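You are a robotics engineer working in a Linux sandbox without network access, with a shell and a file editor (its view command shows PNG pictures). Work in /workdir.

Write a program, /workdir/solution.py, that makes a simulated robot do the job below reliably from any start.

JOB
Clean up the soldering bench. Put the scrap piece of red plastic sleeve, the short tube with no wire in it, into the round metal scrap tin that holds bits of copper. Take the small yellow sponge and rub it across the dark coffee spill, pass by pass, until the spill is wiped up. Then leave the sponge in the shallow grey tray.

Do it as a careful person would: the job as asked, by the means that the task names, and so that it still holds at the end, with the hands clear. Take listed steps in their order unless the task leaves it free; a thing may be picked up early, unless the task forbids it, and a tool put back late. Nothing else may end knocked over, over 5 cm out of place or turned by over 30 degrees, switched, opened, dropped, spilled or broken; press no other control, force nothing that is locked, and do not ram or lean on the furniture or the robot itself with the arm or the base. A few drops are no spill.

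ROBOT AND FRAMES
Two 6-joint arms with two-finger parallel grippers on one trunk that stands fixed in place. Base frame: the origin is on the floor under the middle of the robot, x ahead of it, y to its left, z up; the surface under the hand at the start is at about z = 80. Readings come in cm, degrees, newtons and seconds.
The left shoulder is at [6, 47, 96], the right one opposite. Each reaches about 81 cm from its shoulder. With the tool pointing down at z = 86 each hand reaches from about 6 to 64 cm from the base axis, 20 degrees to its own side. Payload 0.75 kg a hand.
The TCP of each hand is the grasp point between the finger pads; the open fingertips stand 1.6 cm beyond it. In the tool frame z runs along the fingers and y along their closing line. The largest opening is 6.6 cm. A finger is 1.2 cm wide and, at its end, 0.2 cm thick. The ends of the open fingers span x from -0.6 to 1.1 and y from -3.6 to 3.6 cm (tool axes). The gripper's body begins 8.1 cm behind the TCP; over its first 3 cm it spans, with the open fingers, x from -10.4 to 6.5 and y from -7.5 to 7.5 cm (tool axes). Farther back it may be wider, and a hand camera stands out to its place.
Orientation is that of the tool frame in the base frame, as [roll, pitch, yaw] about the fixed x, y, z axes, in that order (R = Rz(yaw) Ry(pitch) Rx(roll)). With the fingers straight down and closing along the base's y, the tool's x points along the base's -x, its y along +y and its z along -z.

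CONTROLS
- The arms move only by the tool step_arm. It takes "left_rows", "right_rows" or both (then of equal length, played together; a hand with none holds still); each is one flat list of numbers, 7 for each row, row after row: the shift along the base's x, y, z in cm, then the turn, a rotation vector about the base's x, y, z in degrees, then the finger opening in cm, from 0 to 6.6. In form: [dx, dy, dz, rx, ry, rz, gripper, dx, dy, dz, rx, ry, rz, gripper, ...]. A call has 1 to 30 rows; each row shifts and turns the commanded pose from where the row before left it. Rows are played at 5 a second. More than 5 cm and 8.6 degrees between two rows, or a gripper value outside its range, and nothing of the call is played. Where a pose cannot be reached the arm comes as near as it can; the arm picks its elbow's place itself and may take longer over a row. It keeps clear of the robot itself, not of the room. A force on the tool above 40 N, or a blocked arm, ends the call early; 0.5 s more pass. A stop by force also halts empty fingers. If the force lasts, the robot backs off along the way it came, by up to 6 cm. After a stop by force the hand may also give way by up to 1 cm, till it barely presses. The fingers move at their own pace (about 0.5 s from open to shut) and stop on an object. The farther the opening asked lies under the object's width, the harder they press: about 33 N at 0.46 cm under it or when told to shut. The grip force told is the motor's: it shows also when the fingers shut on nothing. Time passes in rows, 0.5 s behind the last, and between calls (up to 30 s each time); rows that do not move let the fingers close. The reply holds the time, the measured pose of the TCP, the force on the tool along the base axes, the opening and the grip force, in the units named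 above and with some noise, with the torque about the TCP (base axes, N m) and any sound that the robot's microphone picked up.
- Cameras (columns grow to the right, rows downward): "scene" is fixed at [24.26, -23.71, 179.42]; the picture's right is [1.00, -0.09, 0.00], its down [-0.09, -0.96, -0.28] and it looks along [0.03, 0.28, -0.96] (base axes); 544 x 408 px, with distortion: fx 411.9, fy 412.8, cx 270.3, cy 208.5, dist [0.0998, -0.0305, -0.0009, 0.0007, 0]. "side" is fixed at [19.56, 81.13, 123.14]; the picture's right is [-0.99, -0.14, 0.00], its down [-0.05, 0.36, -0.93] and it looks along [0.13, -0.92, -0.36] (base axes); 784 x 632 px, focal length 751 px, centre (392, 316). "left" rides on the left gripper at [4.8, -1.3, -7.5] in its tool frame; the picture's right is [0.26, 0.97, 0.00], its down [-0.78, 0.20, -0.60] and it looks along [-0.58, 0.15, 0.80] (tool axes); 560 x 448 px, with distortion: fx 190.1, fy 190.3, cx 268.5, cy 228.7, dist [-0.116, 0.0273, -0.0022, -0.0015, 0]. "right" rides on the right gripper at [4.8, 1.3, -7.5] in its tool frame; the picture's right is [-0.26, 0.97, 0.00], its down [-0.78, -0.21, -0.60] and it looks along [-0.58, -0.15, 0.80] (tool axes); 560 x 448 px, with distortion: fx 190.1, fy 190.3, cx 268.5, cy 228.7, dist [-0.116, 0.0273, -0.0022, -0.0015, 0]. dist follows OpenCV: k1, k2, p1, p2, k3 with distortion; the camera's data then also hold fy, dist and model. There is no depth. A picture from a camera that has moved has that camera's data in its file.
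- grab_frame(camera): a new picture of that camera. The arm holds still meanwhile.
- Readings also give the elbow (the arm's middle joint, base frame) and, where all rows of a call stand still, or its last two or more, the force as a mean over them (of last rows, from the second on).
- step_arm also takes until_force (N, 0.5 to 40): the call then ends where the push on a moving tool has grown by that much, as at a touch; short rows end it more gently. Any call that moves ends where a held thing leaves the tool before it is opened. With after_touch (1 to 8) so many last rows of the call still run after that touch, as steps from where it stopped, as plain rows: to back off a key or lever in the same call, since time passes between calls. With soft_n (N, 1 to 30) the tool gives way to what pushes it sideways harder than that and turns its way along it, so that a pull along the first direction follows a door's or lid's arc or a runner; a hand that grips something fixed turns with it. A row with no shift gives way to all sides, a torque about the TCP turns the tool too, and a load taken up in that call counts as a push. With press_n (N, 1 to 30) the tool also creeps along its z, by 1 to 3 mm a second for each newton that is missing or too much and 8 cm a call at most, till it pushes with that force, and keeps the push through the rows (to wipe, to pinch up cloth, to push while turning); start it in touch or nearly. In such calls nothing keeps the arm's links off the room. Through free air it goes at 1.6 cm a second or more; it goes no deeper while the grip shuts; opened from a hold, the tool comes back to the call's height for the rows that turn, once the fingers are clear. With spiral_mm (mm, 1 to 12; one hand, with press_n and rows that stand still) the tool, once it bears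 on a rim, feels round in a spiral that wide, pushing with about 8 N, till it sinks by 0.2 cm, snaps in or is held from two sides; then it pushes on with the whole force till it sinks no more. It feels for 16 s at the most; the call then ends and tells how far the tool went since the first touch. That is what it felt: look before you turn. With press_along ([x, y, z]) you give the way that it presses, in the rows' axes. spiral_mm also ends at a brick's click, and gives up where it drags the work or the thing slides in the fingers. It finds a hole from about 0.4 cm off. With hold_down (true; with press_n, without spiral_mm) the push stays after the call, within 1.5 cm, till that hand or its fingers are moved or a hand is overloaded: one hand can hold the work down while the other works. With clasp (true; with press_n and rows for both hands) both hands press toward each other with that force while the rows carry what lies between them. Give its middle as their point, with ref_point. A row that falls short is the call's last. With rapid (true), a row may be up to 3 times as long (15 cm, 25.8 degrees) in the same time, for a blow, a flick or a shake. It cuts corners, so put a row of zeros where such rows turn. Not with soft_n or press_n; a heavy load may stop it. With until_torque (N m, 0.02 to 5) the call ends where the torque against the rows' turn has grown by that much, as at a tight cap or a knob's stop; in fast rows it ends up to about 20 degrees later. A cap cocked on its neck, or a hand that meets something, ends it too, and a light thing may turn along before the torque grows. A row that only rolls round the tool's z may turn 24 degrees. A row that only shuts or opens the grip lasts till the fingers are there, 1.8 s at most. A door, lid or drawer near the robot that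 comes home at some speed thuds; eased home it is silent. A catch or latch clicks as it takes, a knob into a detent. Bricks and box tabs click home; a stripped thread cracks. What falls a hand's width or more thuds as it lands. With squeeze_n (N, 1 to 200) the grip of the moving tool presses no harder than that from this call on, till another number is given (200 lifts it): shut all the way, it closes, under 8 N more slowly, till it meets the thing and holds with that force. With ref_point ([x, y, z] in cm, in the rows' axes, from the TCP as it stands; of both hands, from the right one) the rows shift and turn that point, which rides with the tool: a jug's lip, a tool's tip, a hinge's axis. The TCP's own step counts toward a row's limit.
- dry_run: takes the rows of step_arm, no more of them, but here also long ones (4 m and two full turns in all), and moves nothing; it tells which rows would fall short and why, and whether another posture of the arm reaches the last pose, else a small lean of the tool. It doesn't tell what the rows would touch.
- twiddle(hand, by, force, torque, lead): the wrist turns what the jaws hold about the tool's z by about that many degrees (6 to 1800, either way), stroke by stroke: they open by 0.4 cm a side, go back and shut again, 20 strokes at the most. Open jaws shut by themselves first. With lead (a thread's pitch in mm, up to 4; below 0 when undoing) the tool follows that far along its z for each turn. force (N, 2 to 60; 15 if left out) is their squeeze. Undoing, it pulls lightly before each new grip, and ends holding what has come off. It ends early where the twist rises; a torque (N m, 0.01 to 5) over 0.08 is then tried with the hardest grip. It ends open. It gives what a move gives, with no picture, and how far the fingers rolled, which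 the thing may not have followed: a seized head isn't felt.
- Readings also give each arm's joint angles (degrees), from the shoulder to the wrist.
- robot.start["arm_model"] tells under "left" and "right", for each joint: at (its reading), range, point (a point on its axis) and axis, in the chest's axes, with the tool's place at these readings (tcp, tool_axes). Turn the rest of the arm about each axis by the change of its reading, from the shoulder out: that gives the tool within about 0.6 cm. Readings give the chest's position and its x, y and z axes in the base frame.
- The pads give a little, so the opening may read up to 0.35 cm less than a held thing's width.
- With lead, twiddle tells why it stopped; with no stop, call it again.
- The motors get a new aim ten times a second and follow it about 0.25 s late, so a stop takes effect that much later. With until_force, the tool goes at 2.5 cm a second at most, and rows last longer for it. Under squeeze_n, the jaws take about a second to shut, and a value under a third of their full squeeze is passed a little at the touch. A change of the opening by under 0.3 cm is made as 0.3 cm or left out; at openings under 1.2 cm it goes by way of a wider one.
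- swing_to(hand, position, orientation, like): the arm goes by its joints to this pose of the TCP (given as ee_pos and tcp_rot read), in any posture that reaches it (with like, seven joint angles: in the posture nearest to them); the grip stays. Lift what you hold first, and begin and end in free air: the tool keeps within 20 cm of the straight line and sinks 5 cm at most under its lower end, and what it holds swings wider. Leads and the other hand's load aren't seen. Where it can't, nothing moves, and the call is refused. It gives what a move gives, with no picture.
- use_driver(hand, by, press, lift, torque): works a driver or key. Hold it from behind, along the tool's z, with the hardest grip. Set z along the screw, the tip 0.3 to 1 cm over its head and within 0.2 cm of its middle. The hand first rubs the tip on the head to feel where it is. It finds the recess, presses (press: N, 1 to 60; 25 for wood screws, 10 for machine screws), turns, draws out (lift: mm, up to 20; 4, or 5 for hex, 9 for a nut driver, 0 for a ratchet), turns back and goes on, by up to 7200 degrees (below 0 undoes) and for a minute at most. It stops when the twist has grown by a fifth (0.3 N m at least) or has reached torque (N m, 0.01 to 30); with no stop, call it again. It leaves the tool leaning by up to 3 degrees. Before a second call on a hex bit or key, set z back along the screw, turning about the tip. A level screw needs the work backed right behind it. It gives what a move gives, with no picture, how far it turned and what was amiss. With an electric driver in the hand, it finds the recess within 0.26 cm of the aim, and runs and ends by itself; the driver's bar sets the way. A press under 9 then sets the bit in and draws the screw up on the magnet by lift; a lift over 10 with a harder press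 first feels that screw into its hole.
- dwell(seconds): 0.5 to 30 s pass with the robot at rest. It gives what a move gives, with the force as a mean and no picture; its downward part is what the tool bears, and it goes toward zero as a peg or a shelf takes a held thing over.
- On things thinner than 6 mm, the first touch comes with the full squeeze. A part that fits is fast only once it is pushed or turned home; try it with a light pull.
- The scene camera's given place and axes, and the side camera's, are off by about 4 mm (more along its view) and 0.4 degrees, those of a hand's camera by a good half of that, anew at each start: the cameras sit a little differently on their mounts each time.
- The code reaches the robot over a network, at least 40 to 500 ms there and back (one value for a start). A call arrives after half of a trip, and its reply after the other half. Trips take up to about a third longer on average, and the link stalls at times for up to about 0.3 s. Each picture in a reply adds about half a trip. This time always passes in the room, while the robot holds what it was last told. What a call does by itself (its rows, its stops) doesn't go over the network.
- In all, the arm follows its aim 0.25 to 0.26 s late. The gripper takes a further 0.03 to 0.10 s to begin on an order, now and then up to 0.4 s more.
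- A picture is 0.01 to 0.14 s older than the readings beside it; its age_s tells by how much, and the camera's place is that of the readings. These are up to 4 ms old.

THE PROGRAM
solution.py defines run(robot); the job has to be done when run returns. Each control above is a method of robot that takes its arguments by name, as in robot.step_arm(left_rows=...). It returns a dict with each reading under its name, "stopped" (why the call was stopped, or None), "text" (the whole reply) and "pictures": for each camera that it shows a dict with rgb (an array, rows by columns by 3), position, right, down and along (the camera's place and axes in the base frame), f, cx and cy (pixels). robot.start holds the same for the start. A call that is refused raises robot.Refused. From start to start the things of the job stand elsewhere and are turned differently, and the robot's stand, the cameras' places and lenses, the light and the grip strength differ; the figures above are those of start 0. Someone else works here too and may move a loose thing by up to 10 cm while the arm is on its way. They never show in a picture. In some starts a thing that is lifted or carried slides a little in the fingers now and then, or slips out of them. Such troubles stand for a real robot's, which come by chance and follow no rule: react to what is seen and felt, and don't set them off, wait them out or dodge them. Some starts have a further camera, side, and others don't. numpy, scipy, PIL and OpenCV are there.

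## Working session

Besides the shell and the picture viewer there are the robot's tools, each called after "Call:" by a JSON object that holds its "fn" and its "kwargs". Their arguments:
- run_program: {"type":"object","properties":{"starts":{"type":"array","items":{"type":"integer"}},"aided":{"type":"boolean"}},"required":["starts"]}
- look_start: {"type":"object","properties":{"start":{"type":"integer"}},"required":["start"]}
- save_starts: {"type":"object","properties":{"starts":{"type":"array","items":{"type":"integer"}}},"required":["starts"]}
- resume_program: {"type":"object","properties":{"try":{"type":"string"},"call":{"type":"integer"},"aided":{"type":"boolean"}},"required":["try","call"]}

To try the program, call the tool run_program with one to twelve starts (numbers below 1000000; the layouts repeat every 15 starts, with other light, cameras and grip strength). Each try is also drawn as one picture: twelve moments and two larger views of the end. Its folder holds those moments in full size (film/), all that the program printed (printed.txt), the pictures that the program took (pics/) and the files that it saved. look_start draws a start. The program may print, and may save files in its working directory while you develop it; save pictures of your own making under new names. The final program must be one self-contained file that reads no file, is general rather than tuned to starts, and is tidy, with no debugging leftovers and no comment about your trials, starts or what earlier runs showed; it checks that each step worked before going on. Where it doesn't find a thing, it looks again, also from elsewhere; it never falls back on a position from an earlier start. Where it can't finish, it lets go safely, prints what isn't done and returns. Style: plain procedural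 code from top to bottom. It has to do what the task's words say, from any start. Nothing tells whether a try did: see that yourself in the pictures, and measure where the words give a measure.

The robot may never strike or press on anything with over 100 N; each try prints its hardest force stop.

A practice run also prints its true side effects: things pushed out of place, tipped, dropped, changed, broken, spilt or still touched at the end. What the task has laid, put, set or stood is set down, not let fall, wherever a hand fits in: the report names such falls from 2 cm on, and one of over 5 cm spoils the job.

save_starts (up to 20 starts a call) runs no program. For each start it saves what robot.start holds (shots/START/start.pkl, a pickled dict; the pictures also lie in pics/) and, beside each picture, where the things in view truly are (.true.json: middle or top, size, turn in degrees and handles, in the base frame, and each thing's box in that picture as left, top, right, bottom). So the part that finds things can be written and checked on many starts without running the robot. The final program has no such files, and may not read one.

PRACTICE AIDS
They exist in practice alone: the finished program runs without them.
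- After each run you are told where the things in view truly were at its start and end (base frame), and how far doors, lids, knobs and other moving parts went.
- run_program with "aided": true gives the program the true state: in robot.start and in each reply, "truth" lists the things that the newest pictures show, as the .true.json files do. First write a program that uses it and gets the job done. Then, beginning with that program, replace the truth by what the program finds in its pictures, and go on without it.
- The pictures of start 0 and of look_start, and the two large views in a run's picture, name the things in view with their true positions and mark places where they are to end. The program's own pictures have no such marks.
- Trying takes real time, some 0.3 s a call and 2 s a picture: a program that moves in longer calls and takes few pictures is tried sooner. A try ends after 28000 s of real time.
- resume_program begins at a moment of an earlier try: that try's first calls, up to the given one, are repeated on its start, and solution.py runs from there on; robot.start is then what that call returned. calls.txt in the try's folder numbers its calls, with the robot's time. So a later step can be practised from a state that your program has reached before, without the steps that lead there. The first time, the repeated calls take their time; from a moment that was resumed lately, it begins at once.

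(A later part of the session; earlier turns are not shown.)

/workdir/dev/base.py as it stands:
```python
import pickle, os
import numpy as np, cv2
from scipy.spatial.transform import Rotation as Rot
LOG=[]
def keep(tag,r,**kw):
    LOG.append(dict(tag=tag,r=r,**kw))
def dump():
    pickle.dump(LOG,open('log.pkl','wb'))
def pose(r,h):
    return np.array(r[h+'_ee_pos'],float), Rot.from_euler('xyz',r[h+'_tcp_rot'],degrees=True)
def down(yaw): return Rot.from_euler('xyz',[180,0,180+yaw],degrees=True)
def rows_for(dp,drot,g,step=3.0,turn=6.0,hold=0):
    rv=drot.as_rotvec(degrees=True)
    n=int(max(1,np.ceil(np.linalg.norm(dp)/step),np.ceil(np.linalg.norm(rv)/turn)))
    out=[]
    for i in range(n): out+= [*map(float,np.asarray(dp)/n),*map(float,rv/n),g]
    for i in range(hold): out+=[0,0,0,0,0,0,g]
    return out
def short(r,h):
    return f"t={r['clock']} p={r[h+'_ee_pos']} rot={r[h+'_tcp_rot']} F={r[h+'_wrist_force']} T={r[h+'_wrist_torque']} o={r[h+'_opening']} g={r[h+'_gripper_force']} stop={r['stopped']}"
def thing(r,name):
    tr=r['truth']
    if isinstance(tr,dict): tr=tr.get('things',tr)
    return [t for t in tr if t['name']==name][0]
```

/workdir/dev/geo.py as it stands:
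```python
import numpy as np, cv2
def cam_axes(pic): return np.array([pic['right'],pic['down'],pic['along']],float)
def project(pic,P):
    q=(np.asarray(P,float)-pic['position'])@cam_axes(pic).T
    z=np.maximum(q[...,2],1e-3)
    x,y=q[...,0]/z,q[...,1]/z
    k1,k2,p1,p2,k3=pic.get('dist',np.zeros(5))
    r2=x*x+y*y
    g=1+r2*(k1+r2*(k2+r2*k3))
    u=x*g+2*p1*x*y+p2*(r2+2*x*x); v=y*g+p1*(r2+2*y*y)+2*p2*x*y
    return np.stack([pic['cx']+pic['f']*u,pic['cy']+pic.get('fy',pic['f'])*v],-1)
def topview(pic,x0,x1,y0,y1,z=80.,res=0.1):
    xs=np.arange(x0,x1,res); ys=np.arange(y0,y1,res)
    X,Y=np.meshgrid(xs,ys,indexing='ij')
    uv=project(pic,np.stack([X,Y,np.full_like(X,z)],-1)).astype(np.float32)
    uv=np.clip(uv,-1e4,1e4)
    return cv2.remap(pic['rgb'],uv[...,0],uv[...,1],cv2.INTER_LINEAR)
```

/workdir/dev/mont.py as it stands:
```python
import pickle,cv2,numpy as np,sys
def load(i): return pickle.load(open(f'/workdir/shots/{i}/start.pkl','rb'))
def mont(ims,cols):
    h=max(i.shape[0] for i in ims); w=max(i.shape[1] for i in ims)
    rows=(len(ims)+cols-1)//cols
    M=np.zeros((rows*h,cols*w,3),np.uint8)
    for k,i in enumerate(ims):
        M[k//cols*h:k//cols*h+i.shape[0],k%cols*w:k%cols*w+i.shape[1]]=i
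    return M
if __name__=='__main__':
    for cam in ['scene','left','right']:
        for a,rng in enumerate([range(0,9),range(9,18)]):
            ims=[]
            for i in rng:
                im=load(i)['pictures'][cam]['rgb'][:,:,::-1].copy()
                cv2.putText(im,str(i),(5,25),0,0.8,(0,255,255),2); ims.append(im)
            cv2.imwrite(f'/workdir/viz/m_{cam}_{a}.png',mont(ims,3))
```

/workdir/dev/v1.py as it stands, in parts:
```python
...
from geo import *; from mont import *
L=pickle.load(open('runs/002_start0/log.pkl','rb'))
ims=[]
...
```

```bash
cd /workdir; cut -c1-230 runs/004_start0/printed.txt | head -52; cat > dev/show.py <<'E'
import sys,pickle; sys.path.insert(0,'/workdir/dev')
from mont import *
L=pickle.load(open(sys.argv[1]+'/log.pkl','rb'))
keys=sys.argv[3].split(',')
ims=[]
for e in L:
    if any(e['tag'].startswith(k) for k in keys):
        for c,p in e['r']['pictures'].items():
            im=p['rgb'][:,:,::-1].copy(); cv2.putText(im,e['tag'],(5,20),0,0.7,(0,255,255),2); ims.append(im)
cv2.imwrite(sys.argv[2],mont(ims,int(sys.argv[4]) if len(sys.argv)>4 else 3))
E
python3 dev/show.py runs/004_start0 viz/a.png sleeve,tin 4; python3 dev/show.py runs/004_start0 viz/b.png sponge,spill,scene2 4
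```

```text
left cmd [ 25.  52. 108.] t=3.1 p=[25.28, 51.91, 108.49] rot=[-179.4, -0.2, 180.0] F=[10.3, 1.1, 3.2] T=[0.2, -0.42, 0.05] o=6.59 g=0.1 stop=None
right cmd [ 25. -52. 108.] t=6.8 p=[25.17, -51.92, 108.39] rot=[178.9, -0.5, -179.9] F=[4.4, 0.6, -3.8] T=[-0.2, -0.37, -0.05] o=6.59 g=0.1 stop=None
spill [34.24072499  3.03094652] [  47   43   89   75 4469]
right cmd [ 43.6 -22.6 100. ] t=10.3 p=[43.44, -23.16, 100.33] rot=[179.7, 0.5, 120.3] F=[-15.3, -10.8, -8.1] T=[0.19, -0.35, 0.03] o=4.5 g=0.0 stop=None
right cmd [ 43.71 -22.21  93.8 ] t=12.8 p=[43.75, -22.4, 94.76] rot=[179.2, 0.8, 120.3] F=[2.9, 1.2, 7.6] T=[-0.2, 0.41, 0.03] o=4.5 g=0.1 stop=None
right cmd [ 43.61 -22.35  90.95] t=14.2 p=[43.58, -22.47, 91.82] rot=[179.2, 0.8, 120.3] F=[2.5, 1.6, 6.9] T=[-0.13, 0.39, -0.01] o=4.5 g=0.2 stop=None
right cmd [ 43.62 -22.44  89.85] t=15.4 p=[43.57, -22.47, 90.73] rot=[179.2, 0.8, 120.3] F=[3.1, 2.0, 6.6] T=[-0.15, 0.42, -0.05] o=4.5 g=0.1 stop=None
right cmd [ 43.64 -22.53  89.12] t=16.3 p=[43.55, -22.47, 90.01] rot=[179.1, 0.7, 120.3] F=[2.6, 3.2, 7.6] T=[-0.15, 0.4, -0.07] o=4.5 g=0.0 stop=None
right cmd [ 43.68 -22.62  86.42] t=17.9 p=[43.51, -22.54, 87.38] rot=[179.2, 0.7, 120.3] F=[3.0, 3.0, 6.5] T=[-0.17, 0.39, -0.06] o=4.5 g=0.0 stop=None
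right cmd [ 43.74 -22.66  85.29] t=19.2 p=[43.6, -22.53, 86.27] rot=[179.2, 0.7, 120.3] F=[2.1, 2.5, 5.7] T=[-0.18, 0.34, -0.06] o=4.5 g=0.0 stop=None
right cmd [ 43.74 -22.71  84.52] t=20.1 p=[43.65, -22.61, 85.52] rot=[179.2, 0.7, 120.2] F=[2.7, 2.7, 6.4] T=[-0.15, 0.39, -0.08] o=4.5 g=0.0 stop=None
right cmd [ 43.71 -22.71  82.41] t=21.9 p=[43.62, -22.64, 83.37] rot=[179.2, 0.7, 120.3] F=[3.4, 2.6, 5.9] T=[-0.17, 0.42, -0.08] o=4.5 g=0.1 stop=None
right cmd [ 43.69 -22.68  81.04] t=23.0 p=[43.66, -22.65, 82.07] rot=[179.2, 0.8, 120.3] F=[3.3, 2.0, 7.2] T=[-0.17, 0.37, -0.03] o=4.5 g=0.2 stop=None
right cmd [ 43.69 -22.68  81.04] t=27.9 p=[43.63, -22.76, 81.83] rot=[179.2, 0.9, 120.2] F=[3.2, 0.9, 6.2] T=[-0.05, 0.26, -0.02] o=1.27 g=9.4 stop=None
right cmd [ 43.69 -22.68  95.04] t=30.0 p=[43.4, -23.02, 93.6] rot=[-178.1, 0.9, 120.2] F=[-1.9, 0.1, -9.0] T=[0.12, -0.34, 0.0] o=1.27 g=9.6 stop=None
{'name': 'insulating sleeve', 'centre': [43.2, -22.8, 92.6], 'size': [6.0, 1.3, 1.4], 'yaw': -63.0, 'tilt': 1, 'foot_top_z': [91.8, 93.3]}
right cmd [ 29.9 -26.8  96. ] t=33.3 p=[30.12, -26.81, 96.08] rot=[-180.0, -0.6, 179.3] F=[12.1, 9.7, 1.4] T=[-0.1, 0.04, -0.03] o=1.27 g=10.9 stop=None
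right cmd [ 29.75 -26.79  92.95] t=35.2 p=[29.8, -26.87, 94.0] rot=[178.9, 0.6, 179.7] F=[3.0, 1.0, 6.4] T=[-0.25, 0.3, 0.01] o=1.25 g=11.3 stop=None
right cmd [ 29.82 -26.74  91.15] t=36.3 p=[29.82, -26.84, 92.29] rot=[178.9, 0.8, 179.7] F=[1.8, 1.5, 7.7] T=[-0.28, 0.28, -0.05] o=1.25 g=11.1 stop=None
right cmd [ 29.87 -26.72  89.86] t=37.4 p=[29.87, -26.81, 91.0] rot=[178.9, 0.7, 179.7] F=[1.2, 0.6, 6.7] T=[-0.24, 0.3, 0.0] o=1.25 g=10.4 stop=None
right cmd [ 29.89 -26.71  88.06] t=38.9 p=[29.92, -26.79, 89.14] rot=[178.9, 0.7, 179.8] F=[2.1, 2.4, 6.5] T=[-0.29, 0.3, -0.03] o=1.25 g=10.6 stop=None
right cmd [ 29.88 -26.72  86.92] t=40.1 p=[29.98, -26.71, 88.02] rot=[178.9, 0.8, 179.9] F=[2.0, 3.1, 8.6] T=[-0.32, 0.28, -0.02] o=1.25 g=10.7 stop=None
right cmd [ 29.82 -26.78  84.51] t=41.8 p=[29.91, -26.82, 85.62] rot=[178.9, 0.8, 179.9] F=[2.3, 1.7, 7.0] T=[-0.31, 0.26, 0.03] o=1.25 g=10.5 stop=None
right cmd [ 29.82 -26.77  83.54] t=42.7 p=[29.85, -26.84, 84.7] rot=[178.9, 0.8, 179.9] F=[2.7, 1.7, 6.9] T=[-0.31, 0.24, 0.06] o=1.25 g=11.2 stop=None
right cmd [ 29.85 -26.74  82.84] t=43.6 p=[29.9, -26.84, 83.92] rot=[178.9, 0.8, 179.9] F=[1.9, 2.1, 7.3] T=[-0.33, 0.22, 0.03] o=1.25 g=10.4 stop=None
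right cmd [ 29.85 -26.74  82.59] t=45.3 p=[29.92, -26.78, 83.56] rot=[178.9, 0.8, 180.0] F=[2.1, 2.9, 8.0] T=[-0.32, 0.28, 0.1] o=1.25 g=10.8 stop=None
right cmd [ 29.85 -26.74  82.34] t=46.7 p=[29.93, -26.79, 83.4] rot=[178.9, 0.8, 180.0] F=[3.2, 2.1, 7.9] T=[-0.31, 0.29, 0.08] o=1.25 g=10.8 stop=None
right cmd [ 29.85 -26.74  82.09] t=48.0 p=[29.97, -26.78, 83.19] rot=[178.9, 0.8, 180.0] F=[2.1, 1.9, 10.5] T=[-0.26, 0.25, 0.01] o=1.25 g=10.5 stop=None
right cmd [ 29.85 -26.74  81.84] t=49.3 p=[30.01, -26.73, 83.14] rot=[178.7, 1.0, 179.9] F=[1.3, 1.1, 14.0] T=[-0.27, 0.26, 0.06] o=1.27 g=10.7 stop=None
{'name': 'insulating sleeve', 'centre': [29.9, -26.4, 82.1], 'size': [6.0, 1.3, 1.4], 'yaw': -4.0, 'tilt': 5, 'foot_top_z': [81.1, 83.0]}
right cmd [ 29.85 -26.74  81.84] t=51.4 p=[29.99, -26.71, 83.06] rot=[178.6, 1.0, -179.9] F=[-0.4, 0.1, 9.8] T=[-0.08, 0.19, -0.11] o=2.34 g=0.1 stop=None
{'name': 'insulating sleeve', 'centre': [29.8, -26.7, 81.8], 'size': [6.0, 1.3, 1.4], 'yaw': -6.0, 'tilt': 29, 'foot_top_z': [80.4, 83.3]}
right cmd [ 29.85 -26.74  95.84] t=53.5 p=[29.54, -27.12, 95.37] rot=[-179.7, -1.0, -179.8] F=[0.4, -1.6, -10.2] T=[0.28, -0.19, -0.01] o=2.36 g=0.0 stop=None
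right cmd [ 25. -52. 108.] t=56.6 p=[24.97, -51.98, 108.39] rot=[178.8, -0.5, -179.8] F=[-1.5, 1.8, -9.9] T=[-0.19, -0.33, -0.04] o=2.36 g=0.1 stop=None
yaw -77.90524292298787
left cmd [ 52.  19. 100.] t=60.7 p=[51.93, 19.22, 100.14] rot=[-178.7, 0.3, 102.7] F=[-22.7, 14.6, -9.5] T=[-0.11, -0.37, 0.1] o=6.59 g=0.0 stop=None
left cmd [52.05 18.85 93.92] t=63.2 p=[51.97, 19.1, 93.16] rot=[-177.8, -0.5, 102.5] F=[16.6, -9.1, 4.0] T=[0.3, 0.36, 0.05] o=6.59 g=0.1 stop=None
left cmd [52.07 18.78 92.02] t=64.3 p=[51.97, 19.1, 91.59] rot=[-178.0, -0.2, 102.4] F=[12.1, -6.7, 3.5] T=[0.28, 0.33, 0.01] o=6.59 g=0.0 stop=None
left cmd [52.09 18.71 91.07] t=65.3 p=[52.07, 19.02, 91.13] rot=[-178.4, 0.2, 102.4] F=[7.4, -4.3, 4.8] T=[0.31, 0.37, 0.01] o=6.59 g=0.0 stop=None
left cmd [52.04 18.69 89.94] t=66.4 p=[52.14, 18.96, 90.39] rot=[-178.8, 0.5, 102.4] F=[3.9, -1.6, 6.3] T=[0.31, 0.38, 0.02] o=6.59 g=0.1 stop=None
left cmd [51.94 18.72 89.55] t=67.4 p=[51.93, 19.07, 89.72] rot=[-178.5, 0.3, 102.4] F=[5.6, -3.5, 5.2] T=[0.27, 0.35, -0.01] o=6.59 g=0.1 stop=None
left cmd [51.99 18.67 87.31] t=69.1 p=[52.05, 18.98, 87.96] rot=[-178.8, 0.5, 102.5] F=[4.4, -1.2, 5.2] T=[0.3, 0.32, 0.05] o=6.59 g=0.1 stop=None
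left cmd [51.96 18.68 86.14] t=70.3 p=[51.94, 19.0, 86.8] rot=[-178.8, 0.5, 102.5] F=[3.2, -0.5, 6.9] T=[0.3, 0.35, 0.0] o=6.59 g=0.1 stop=None
left cmd [52.   18.68 85.34] t=71.3 p=[52.0, 18.99, 85.99] rot=[-178.9, 0.5, 102.4] F=[2.2, -1.5, 5.5] T=[0.27, 0.38, 0.0] o=6.59 g=0.2 stop=None
left cmd [52.   18.69 83.12] t=73.1 p=[52.05, 18.95, 83.89] rot=[-178.9, 0.5, 102.4] F=[3.0, -1.5, 5.4] T=[0.32, 0.33, 0.0] o=6.59 g=0.1 stop=None
left cmd [51.97 18.73 82.17] t=74.0 p=[51.93, 18.99, 82.93] rot=[-178.8, 0.5, 102.4] F=[2.4, -2.1, 4.7] T=[0.31, 0.33, -0.03] o=6.59 g=0.0 stop=None
left cmd [52.01 18.73 81.54] t=74.9 p=[51.93, 19.01, 82.23] rot=[-178.9, 0.5, 102.3] F=[2.9, -2.0, 5.9] T=[0.3, 0.34, 0.0] o=6.59 g=0.1 stop=None
left cmd [52.01 18.73 81.54] t=79.5 p=[51.89, 19.04, 81.98] rot=[-178.8, 0.4, 102.3] F=[-7.7, 4.3, 3.9] T=[-0.16, -0.2, 0.05] o=1.03 g=18.4 stop=None
left cmd [52.01 18.73 91.54] t=81.4 p=[51.77, 19.06, 89.28] rot=[-176.9, -1.5, 102.2] F=[1.6, 0.0, -7.1] T=[-0.24, -0.36, -0.04] o=0.21 g=22.5 stop=None
{'name': 'tip sponge', 'centre': [52.0, 19.1, 87.0], 'corners': [[54.7, 17.6, 87.1], [52.8, 22.1, 87.3], [49.6, 21.1, 86.8], [51.0, 16.1, 87.4]], 'top_z': 88.3}
left cmd [34.24 10.03 92.  ] t=85.1 p=[34.34, 10.42, 90.84] rot=[178.7, -1.0, 180.0] F=[14.1, -16.9, -1.4] T=[0.33, 0.17, -0.05] o=0.21 g=20.5 stop=None
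left cmd [34.17  9.76 87.3 ] t=87.1 p=[34.31, 9.92, 88.14] rot=[-179.5, 0.4, -179.8] F=[1.6, -1.5, 5.9] T=[0.36, 0.26, -0.06] o=0.21 g=20.3 stop=None
```

View /workdir/viz/a.png

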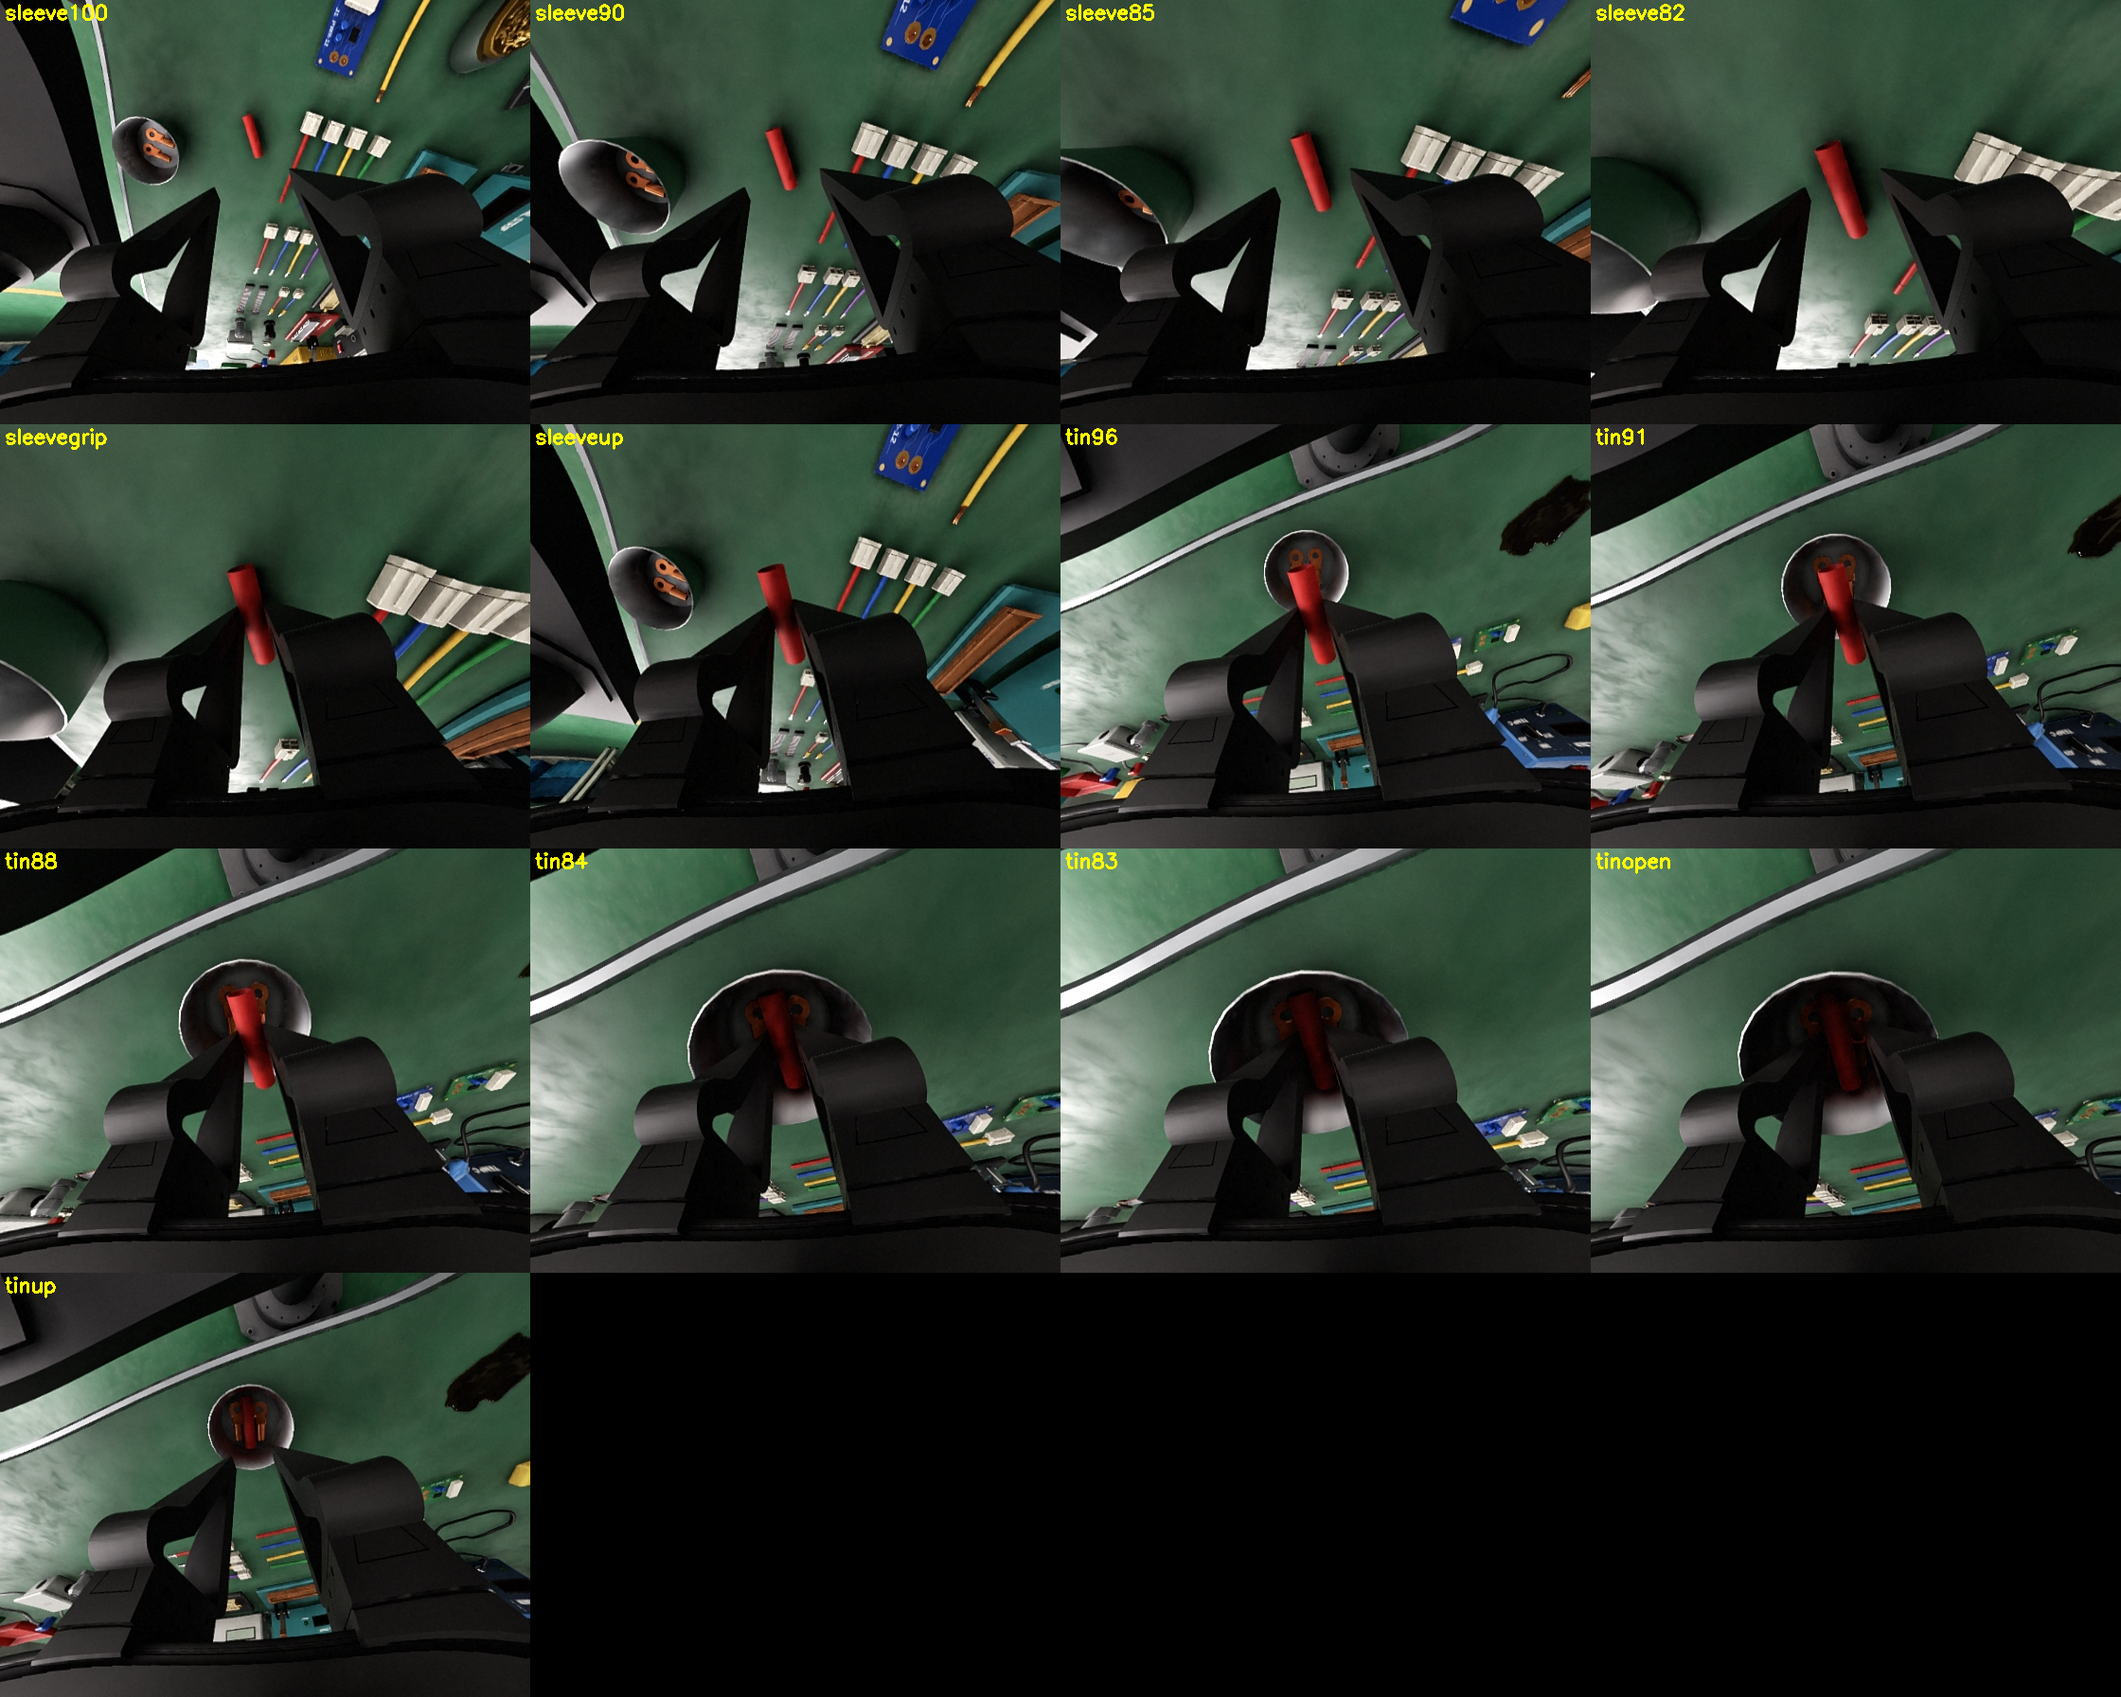

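View /workdir/viz/b.png

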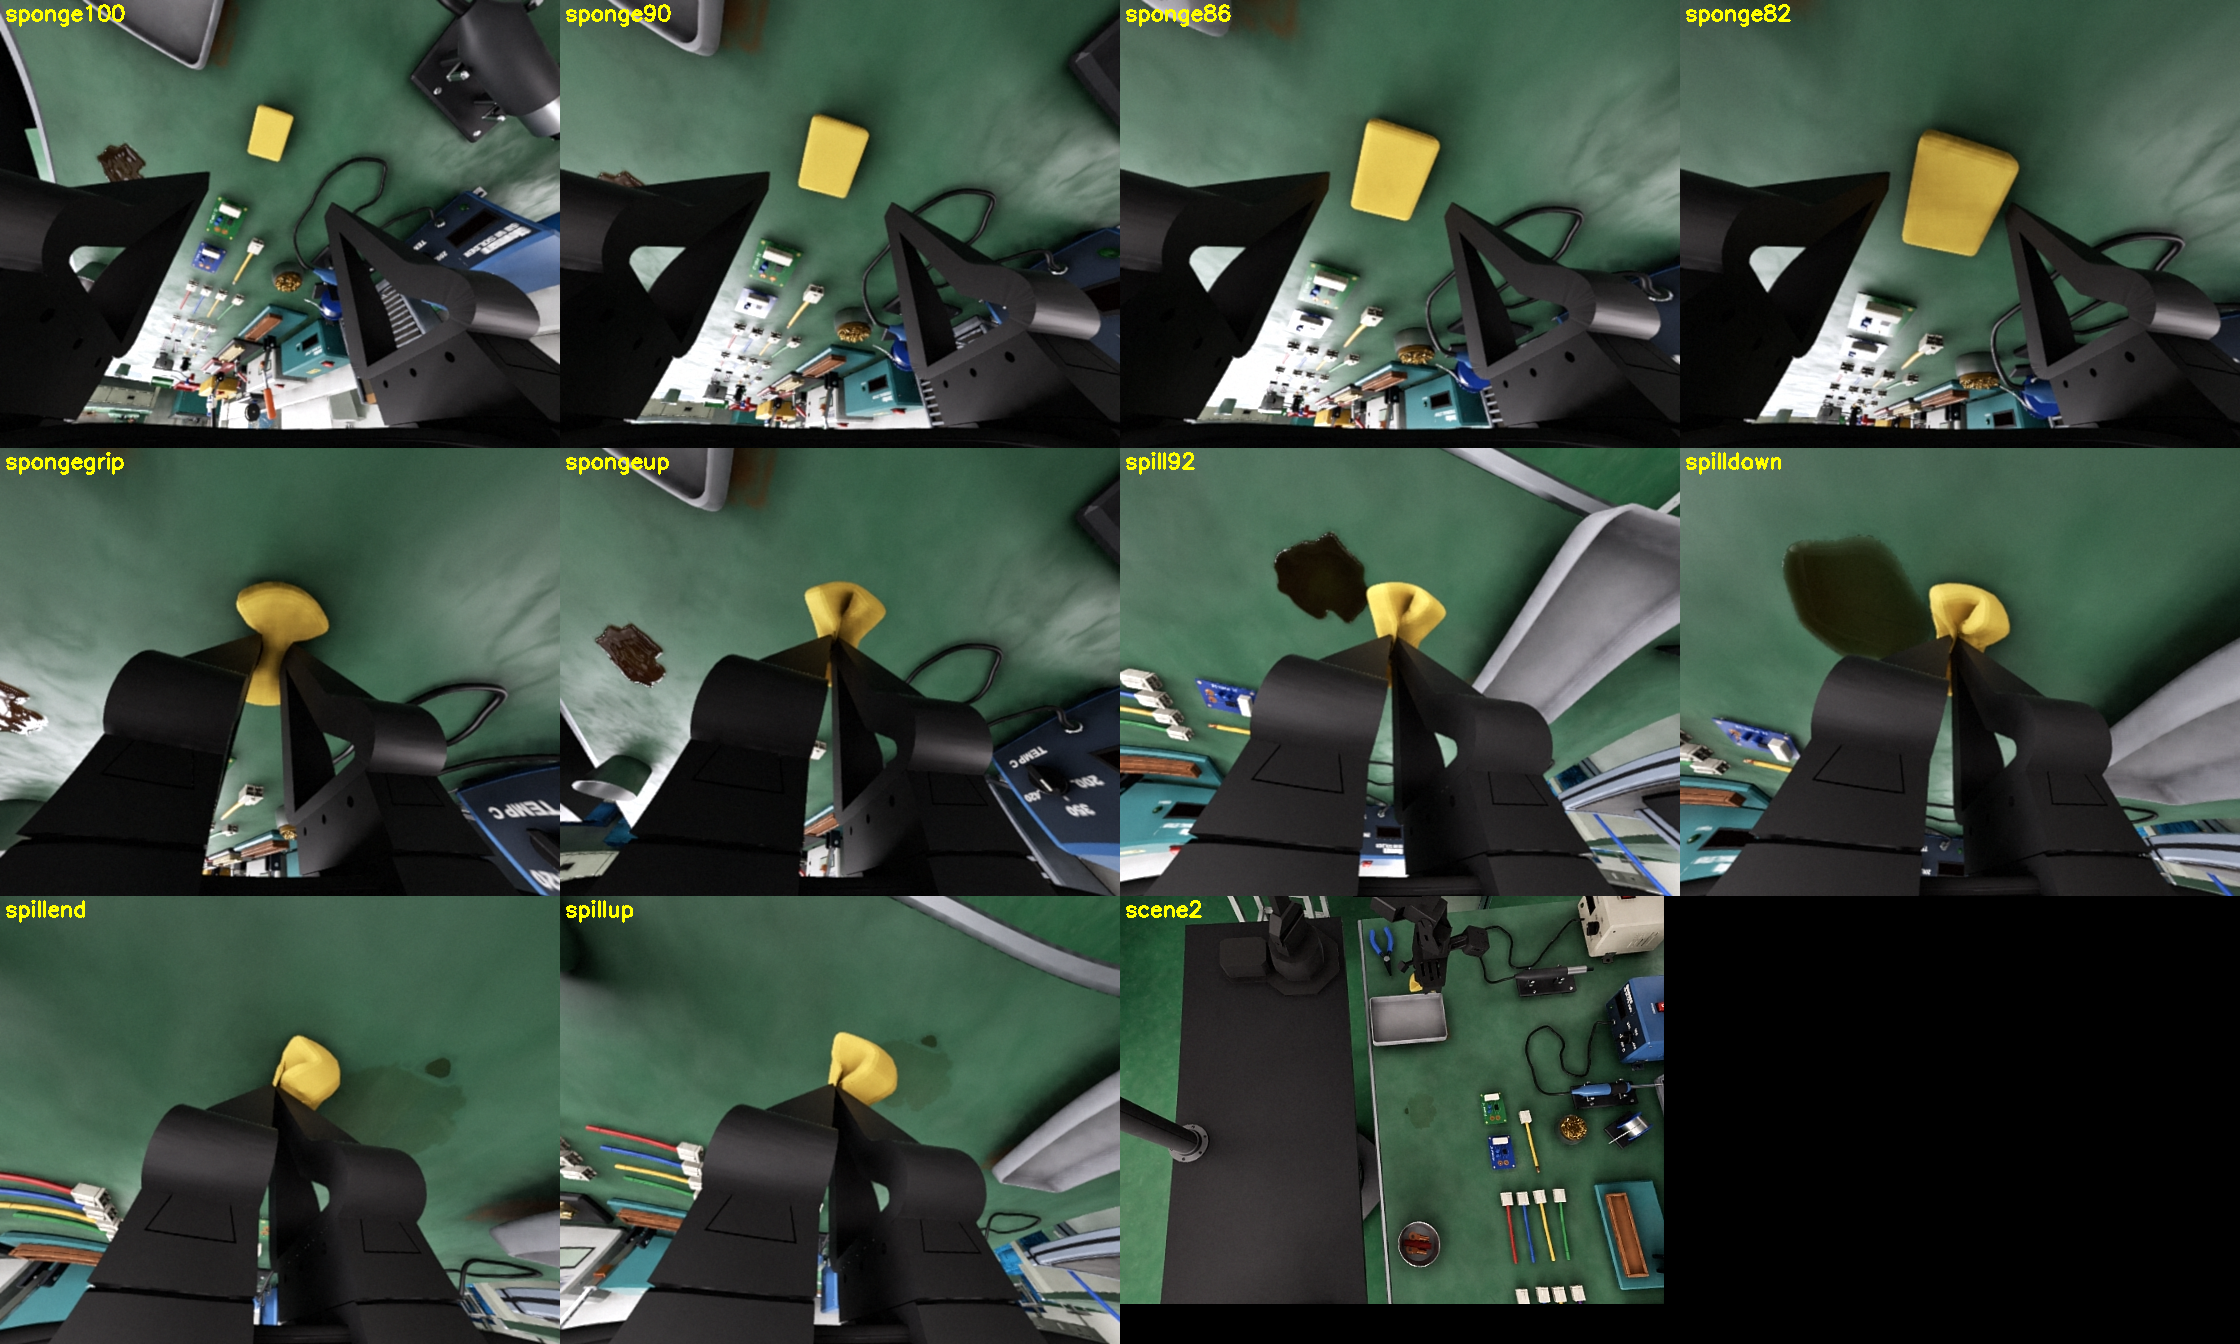

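```bash
cd /workdir; sed -n 55,68p runs/004_start0/calls.txt | cut -c1-200; cat > dev/e3.py <<'E'
def run(robot):
    try: run2(robot)
    finally: dump()
def run2(robot):
    r=robot.step_arm(left_rows=[0,0,0,0,0,0,6.6]); keep('go',r)
    cmd={'left':(np.array([52.01,18.73,81.54]),down(-77.9))}
    grip={'left':6.6,'right':6.6}
    def go(h,p=None,R=None,g=None,step=3.0,hold=0,**kw):
        p=cmd[h][0] if p is None else np.array(p,float)
        R=cmd[h][1] if R is None else R
        if g is not None: grip[h]=g
        rows=rows_for(p-cmd[h][0],R*cmd[h][1].inv(),grip[h],step,hold=hold)
        r=robot.step_arm(**{h+'_rows':rows},**kw)
        cmd[h]=(p,R)
        print(h,'cmd',np.round(p,2),short(r,h))
        keep('go',r,h=h,cmd=p)
        return r
    def pic(c,tag):
        r=robot.grab_frame(camera=c); keep(tag,r,h=c)
        try: print('   ',tag,{k:v for k,v in thing(r,'tip sponge').items() if k!='name'})
        except Exception: pass
        return r
    def lower(h,xy,z,step=1.0):
        r=[e['r'] for e in LOG if e['tag']=='go'][-1]
        for k in range(8):
            m=np.array(r[h+'_ee_pos']); e=np.array([*xy,z])-m
            if e[2]>-0.1: break
            d=e.copy(); d[:2]*=0.7
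            d[2]=e[2] if e[2]>-1.5 else e[2]*0.6
            r=go(h,cmd[h][0]+d,step=step)
        return r
    h='left'; spill=[34.2,3.0]
    for g in (5,4.4,4.0,3.6,3.2,2.8):
        go(h,g=g,hold=2)
    pic(h,'s grip')
    go(h,cmd[h][0]+[0,0,10]); pic(h,'s up')
    go(h,[spill[0],spill[1]+8,92],down(0)); pic(h,'s 92')
    lower(h,[spill[0],spill[1]+8],83.0)
    for k in range(5):
        r=go(h,cmd[h][0]+[0,0,-0.25],hold=2)
    pic(h,'s down')
    for k in range(4):
        go(h,cmd[h][0]+[0,-4,0],step=1.0)
        if k==1: pic(h,'s mid')
    pic(h,'s end')
    for k in range(4):
        go(h,cmd[h][0]+[0,4,0],step=1.0)
    pic(h,'s back')
    go(h,cmd[h][0]+[0,0,10]); pic(h,'s up')
    go(h,[36,28,100]); pic('scene','s scene')
E
cat dev/base.py dev/geo.py dev/e3.py > solution.py
```

```text
55 70.3 s step_arm
56 71.3 s step_arm
57 71.6 s grab_frame
58 73.1 s step_arm
59 74.0 s step_arm
60 74.9 s step_arm
61 75.1 s grab_frame
62 79.5 s step_arm
63 79.8 s grab_frame
64 81.4 s step_arm
65 81.6 s grab_frame
66 85.1 s step_arm
67 85.3 s grab_frame
68 87.1 s step_arm
```

Call:
{"fn": "resume_program", "kwargs": {"try": "004_start0", "call": 60, "aided": true}}

```text
start 0: the program ran to its end; ended at 123 s after 37 calls; force stops 0; side effects: tip sponge is still touched; picture: runs/005_start0/film.png
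truly, at the start (base frame, cm): insulating sleeve middle [43.6, -22.6, 80.7], turned -60.0 degrees; scrap tin middle [29.9, -26.8, 82.5], turned 165.0 degrees; tip sponge middle [52.0, 19.0, 80.9]; cooling tray middle [33.0, 28.0, 83.0], turned 0.0 degrees; insulating tape roll middle [31.0, 29.0, 80.9], turned -147.0 degrees; copper cable lug middle [30.1, -25.6, 80.9], turned 165.0 degrees; copper cable lug middle [29.5, -28.0, 80.9], turned 165.0 degrees; circuit board middle [52.1, -8.0, 80.7], turned -90.0 degrees; unstripped lead middle [51.2, -25.0, 80.8], turned -92.0 degrees; circuit board middle [51.9, 3.1, 80.7], turned -89.0 degrees; unstripped lead middle [54.9, -25.2, 80.8], turned -90.0 degrees; stripped lead middle [59.5, -6.0, 80.8], turned -87.0 degrees; unstripped lead middle [59.0, -25.1, 80.8], turned -89.0 degrees; sample bench second drawer middle [35.2, -18.3, 66.6], slid to 0.0 (shut 0.0, open 32.0); sample bench first drawer middle [35.2, 31.2, 66.6], slid to 0.0 (shut 0.0, open 32.0); unstripped lead middle [62.9, -25.1, 80.8], turned -94.0 degrees
truly, at the end (base frame, cm): insulating sleeve middle [29.8, -27.0, 81.5], turned -13.0 degrees; scrap tin middle [29.9, -26.8, 82.5], turned 166.0 degrees; tip sponge middle [35.9, 27.9, 98.7]; cooling tray middle [33.0, 28.0, 83.0], turned 0.0 degrees; insulating tape roll middle [31.0, 29.0, 80.9], turned -147.0 degrees; long-nose pliers middle [28.8, 50.3, 80.7], turned -82.0 degrees; sample bench first drawer middle [35.2, 31.2, 66.6], slid to 0.0 (shut 0.0, open 32.0); circuit board middle [51.9, 3.1, 80.7], turned -89.0 degrees; copper cable lug middle [29.3, -28.3, 80.9], turned 165.0 degrees; hot air wand middle [72.0, 36.0, 85.6], turned 0.0 degrees; copper cable lug middle [30.2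, -25.6, 80.9], turned 165.0 degrees; hot air wand cord middle [64.4, 46.9, 81.0]; terminated lead middle [51.0, -45.1, 80.8], turned -90.0 degrees; ribbon jumper middle [50.8, -64.9, 80.4], turned -91.0 degrees; soldering iron cord middle [70.8, 15.1, 81.0]; terminated lead middle [55.2, -45.0, 80.8], turned -92.0 degrees
truly, parts that move: sample bench second drawer slides from 0 (shut) to 320 (open) mm: 0 at the start, 0 to 0 on the way, 0 at the end; sample bench first drawer slides from 0 (shut) to 320 (open) mm: 0 at the start, 0 to 0 on the way, 0 at the end; soldering station temp dial turns from 0 (shut) to 140 (open) degrees: 70 at the start, 70 to 70 on the way, 70 at the end
3, 81.83] rot=[-179.3, 0.6, 180.0] F=[0.6, -1.0, 7.2] T=[0.27, 0.26, 0.07] o=2.72 g=3.1 stop=None
    s down {'centre': [33.9, 10.6, 80.9], 'corners': [[36.7, 8.4, 81.0], [36.6, 12.7, 80.8], [31.3, 12.7, 81.0], [31.3, 8.4, 80.8]], 'top_z': 81.9}
left cmd [34.17  6.71 80.99] t=106.0 p=[34.41, 7.49, 81.75] rot=[-179.7, 0.7, -179.8] F=[-8.7, 15.5, 4.9] T=[-0.41, -0.24, -0.06] o=2.75 g=4.8 stop=None
left cmd [34.17  2.71 80.99] t=107.6 p=[34.49, 3.56, 81.75] rot=[-179.7, 0.8, -179.9] F=[-8.7, 20.6, 5.9] T=[-0.22, -0.21, -0.08] o=2.75 g=4.8 stop=None
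    s mid {'centre': [34.3, 3.2, 80.9], 'corners': [[37.0, 1.0, 81.0], [37.0, 5.3, 80.8], [31.6, 5.2, 81.0], [31.6, 1.0, 80.7]], 'top_z': 81.9}
left cmd [34.17 -1.29 80.99] t=109.5 p=[34.6, -0.44, 81.75] rot=[-179.8, 0.8, -179.9] F=[-12.1, 23.3, 7.0] T=[-0.18, -0.19, -0.08] o=2.75 g=4.4 stop=None
left cmd [34.17 -5.29 80.99] t=111.0 p=[34.74, -4.34, 81.78] rot=[-179.7, 0.8, -179.8] F=[-12.8, 28.9, 7.3] T=[-0.18, -0.13, -0.05] o=2.77 g=4.8 stop=None
    s end {'centre': [34.5, -4.8, 80.9], 'corners': [[37.3, -6.9, 81.0], [37.2, -2.6, 80.8], [31.9, -2.7, 81.0], [31.9, -6.9, 80.7]], 'top_z': 81.9}
left cmd [34.17 -1.29 80.99] t=113.4 p=[33.93, -1.63, 81.79] rot=[-178.4, 0.9, 179.8] F=[12.5, -26.2, 7.9] T=[0.42, 0.14, 0.01] o=2.79 g=0.1 stop=None
left cmd [34.17  2.71 80.99] t=114.9 p=[33.58, 1.94, 81.79] rot=[-178.4, 0.8, 179.9] F=[10.4, -23.6, 7.6] T=[0.3, 0.18, 0.06] o=2.79 g=0.0 stop=None
left cmd [34.17  6.71 80.99] t=116.5 p=[33.53, 5.92, 81.75] rot=[-178.6, 0.6, 179.9] F=[7.9, -21.1, 7.2] T=[0.41, 0.23, 0.06] o=2.79 g=0.0 stop=None
left cmd [34.17 10.71 80.99] t=118.0 p=[33.58, 9.87, 81.75] rot=[-178.5, 0.7, -180.0] F=[6.9, -19.9, 7.4] T=[0.37, 0.25, 0.04] o=2.79 g=0.1 stop=None
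    s back {'centre': [33.4, 9.5, 80.9], 'corners': [[36.1, 7.4, 81.1], [36.1, 11.7, 80.7], [30.6, 11.6, 80.9], [30.7, 7.4, 80.8]], 'top_z': 81.9}
left cmd [34.17 10.71 90.99] t=119.9 p=[33.76, 11.09, 89.41] rot=[178.5, -1.1, -179.8] F=[-0.4, -1.0, -8.5] T=[-0.31, -0.26, 0.02] o=2.79 g=3.2 stop=None
    s up {'centre': [33.6, 10.8, 88.3], 'corners': [[36.3, 8.7, 88.4], [36.2, 13.0, 88.2], [30.8, 12.8, 88.5], [30.9, 8.6, 88.3]], 'top_z': 89.3}
left cmd [ 36.  28. 100.] t=122.4 p=[36.0, 28.02, 99.75] rot=[179.9, -0.7, -179.9] F=[12.0, -8.9, 0.5] T=[-0.18, -0.42, 0.03] o=2.79 g=2.5 stop=None
    s scene {'centre': [35.9, 27.8, 98.7], 'corners': [[38.7, 25.8, 98.8], [38.5, 30.0, 98.5], [33.2, 29.9, 98.8], [33.3, 25.7, 98.6]], 'top_z': 99.6}
```

```bash
cd /workdir; cut -c1-200 runs/005_start0/printed.txt | head -26; python3 dev/show.py runs/005_start0 viz/b.png "s " 3; python3 -c "
import cv2; im=cv2.imread('viz/b.png'); cv2.imwrite('viz/b.png',cv2.resize(im,None,fx=0.75,fy=0.75,interpolation=cv2.INTER_AREA))"
```

```text
left cmd [52.01 18.73 81.54] t=77.5 p=[51.9, 19.07, 81.97] rot=[-178.8, 0.3, 102.3] F=[-9.4, 6.6, 4.0] T=[-0.12, 0.03, -0.02] o=5.0 g=0.0 stop=None
left cmd [52.01 18.73 81.54] t=79.0 p=[51.88, 19.04, 81.95] rot=[-178.7, 0.3, 102.3] F=[-7.3, 4.1, 3.4] T=[0.1, 0.01, -0.02] o=4.41 g=0.0 stop=None
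left cmd [52.01 18.73 81.54] t=80.4 p=[51.86, 19.02, 81.93] rot=[-178.6, 0.3, 102.3] F=[-7.1, 5.0, 1.6] T=[0.07, -0.04, -0.03] o=4.05 g=0.8 stop=None
left cmd [52.01 18.73 81.54] t=82.1 p=[51.8, 19.03, 81.88] rot=[-178.5, 0.3, 102.4] F=[-8.1, 3.9, 1.8] T=[0.03, -0.13, -0.01] o=3.44 g=2.2 stop=None
left cmd [52.01 18.73 81.54] t=84.0 p=[51.79, 19.04, 81.82] rot=[-178.5, 0.3, 102.4] F=[-18.2, 10.0, 1.4] T=[-0.16, -0.45, -0.01] o=3.15 g=2.7 stop=None
left cmd [52.01 18.73 81.54] t=86.1 p=[51.79, 19.05, 81.77] rot=[-178.5, 0.3, 102.4] F=[-8.1, 4.7, 1.5] T=[-0.04, -0.3, -0.01] o=2.72 g=3.0 stop=None
    s grip {'centre': [51.8, 18.9, 80.9], 'corners': [[54.5, 16.7, 80.8], [53.3, 22.0, 81.0], [49.1, 21.0, 80.8], [50.3, 15.8, 81.0]], 'top_z': 81.9}
left cmd [52.01 18.73 91.54] t=87.9 p=[51.77, 19.07, 89.17] rot=[-176.6, -1.4, 102.1] F=[1.8, -0.9, -7.9] T=[-0.18, -0.37, -0.04] o=2.72 g=2.9 stop=None
    s up {'centre': [51.7, 18.9, 88.1], 'corners': [[54.4, 16.8, 87.8], [53.2, 22.0, 88.3], [49.0, 21.1, 88.2], [50.2, 15.8, 88.2]], 'top_z': 89.2}
left cmd [34.2 11.  92. ] t=91.8 p=[34.3, 11.45, 90.95] rot=[178.8, -1.0, -180.0] F=[14.6, -15.2, -1.2] T=[0.36, 0.3, -0.04] o=2.72 g=3.1 stop=None
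    s 92 {'centre': [34.1, 11.1, 89.8], 'corners': [[36.8, 9.0, 89.9], [36.7, 13.3, 89.7], [31.4, 13.1, 90.0], [31.5, 8.9, 89.7]], 'top_z': 90.7}
left cmd [34.13 10.68 87.23] t=93.9 p=[34.3, 11.02, 88.05] rot=[-179.4, 0.5, 180.0] F=[2.4, -1.0, 5.8] T=[0.31, 0.3, 0.02] o=2.72 g=2.9 stop=None
left cmd [34.06 10.67 84.2 ] t=95.4 p=[34.14, 10.98, 85.05] rot=[-179.4, 0.5, 180.0] F=[2.3, -1.4, 6.4] T=[0.3, 0.32, -0.01] o=2.72 g=3.7 stop=None
left cmd [34.1  10.68 82.97] t=96.5 p=[34.11, 10.96, 83.73] rot=[-179.4, 0.5, 180.0] F=[1.8, -2.3, 4.9] T=[0.34, 0.31, -0.02] o=2.72 g=3.4 stop=None
left cmd [34.17 10.71 82.24] t=97.5 p=[34.12, 10.95, 83.03] rot=[-179.4, 0.5, 180.0] F=[0.9, -1.8, 6.5] T=[0.29, 0.31, 0.01] o=2.72 g=2.8 stop=None
left cmd [34.17 10.71 81.99] t=98.8 p=[34.13, 10.94, 82.8] rot=[-179.4, 0.5, 180.0] F=[1.8, -1.7, 5.5] T=[0.34, 0.33, 0.01] o=2.72 g=2.5 stop=None
left cmd [34.17 10.71 81.74] t=100.2 p=[34.12, 10.94, 82.5] rot=[-179.4, 0.5, 180.0] F=[1.2, -1.9, 5.0] T=[0.36, 0.34, 0.03] o=2.72 g=3.8 stop=None
left cmd [34.17 10.71 81.49] t=101.5 p=[34.13, 10.94, 82.26] rot=[-179.4, 0.5, 180.0] F=[2.9, -1.6, 4.9] T=[0.39, 0.28, 0.01] o=2.72 g=2.8 stop=None
left cmd [34.17 10.71 81.24] t=102.8 p=[34.14, 10.93, 81.99] rot=[-179.4, 0.5, 180.0] F=[0.1, -0.3, 6.0] T=[0.28, 0.28, 0.02] o=2.72 g=3.0 stop=None
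left cmd [34.17 10.71 80.99] t=104.2 p=[34.12, 10.93, 81.83] rot=[-179.3, 0.6, 180.0] F=[0.6, -1.0, 7.2] T=[0.27, 0.26, 0.07] o=2.72 g=3.1 stop=None
    s down {'centre': [33.9, 10.6, 80.9], 'corners': [[36.7, 8.4, 81.0], [36.6, 12.7, 80.8], [31.3, 12.7, 81.0], [31.3, 8.4, 80.8]], 'top_z': 81.9}
left cmd [34.17  6.71 80.99] t=106.0 p=[34.41, 7.49, 81.75] rot=[-179.7, 0.7, -179.8] F=[-8.7, 15.5, 4.9] T=[-0.41, -0.24, -0.06] o=2.75 g=4.8 stop=None
left cmd [34.17  2.71 80.99] t=107.6 p=[34.49, 3.56, 81.75] rot=[-179.7, 0.8, -179.9] F=[-8.7, 20.6, 5.9] T=[-0.22, -0.21, -0.08] o=2.75 g=4.8 stop=None
    s mid {'centre': [34.3, 3.2, 80.9], 'corners': [[37.0, 1.0, 81.0], [37.0, 5.3, 80.8], [31.6, 5.2, 81.0], [31.6, 1.0, 80.7]], 'top_z': 81.9}
left cmd [34.17 -1.29 80.99] t=109.5 p=[34.6, -0.44, 81.75] rot=[-179.8, 0.8, -179.9] F=[-12.1, 23.3, 7.0] T=[-0.18, -0.19, -0.08] o=2.75 g=4.4 stop=None
left cmd [34.17 -5.29 80.99] t=111.0 p=[34.74, -4.34, 81.78] rot=[-179.7, 0.8, -179.8] F=[-12.8, 28.9, 7.3] T=[-0.18, -0.13, -0.05] o=2.77 g=4.8 stop=None
```

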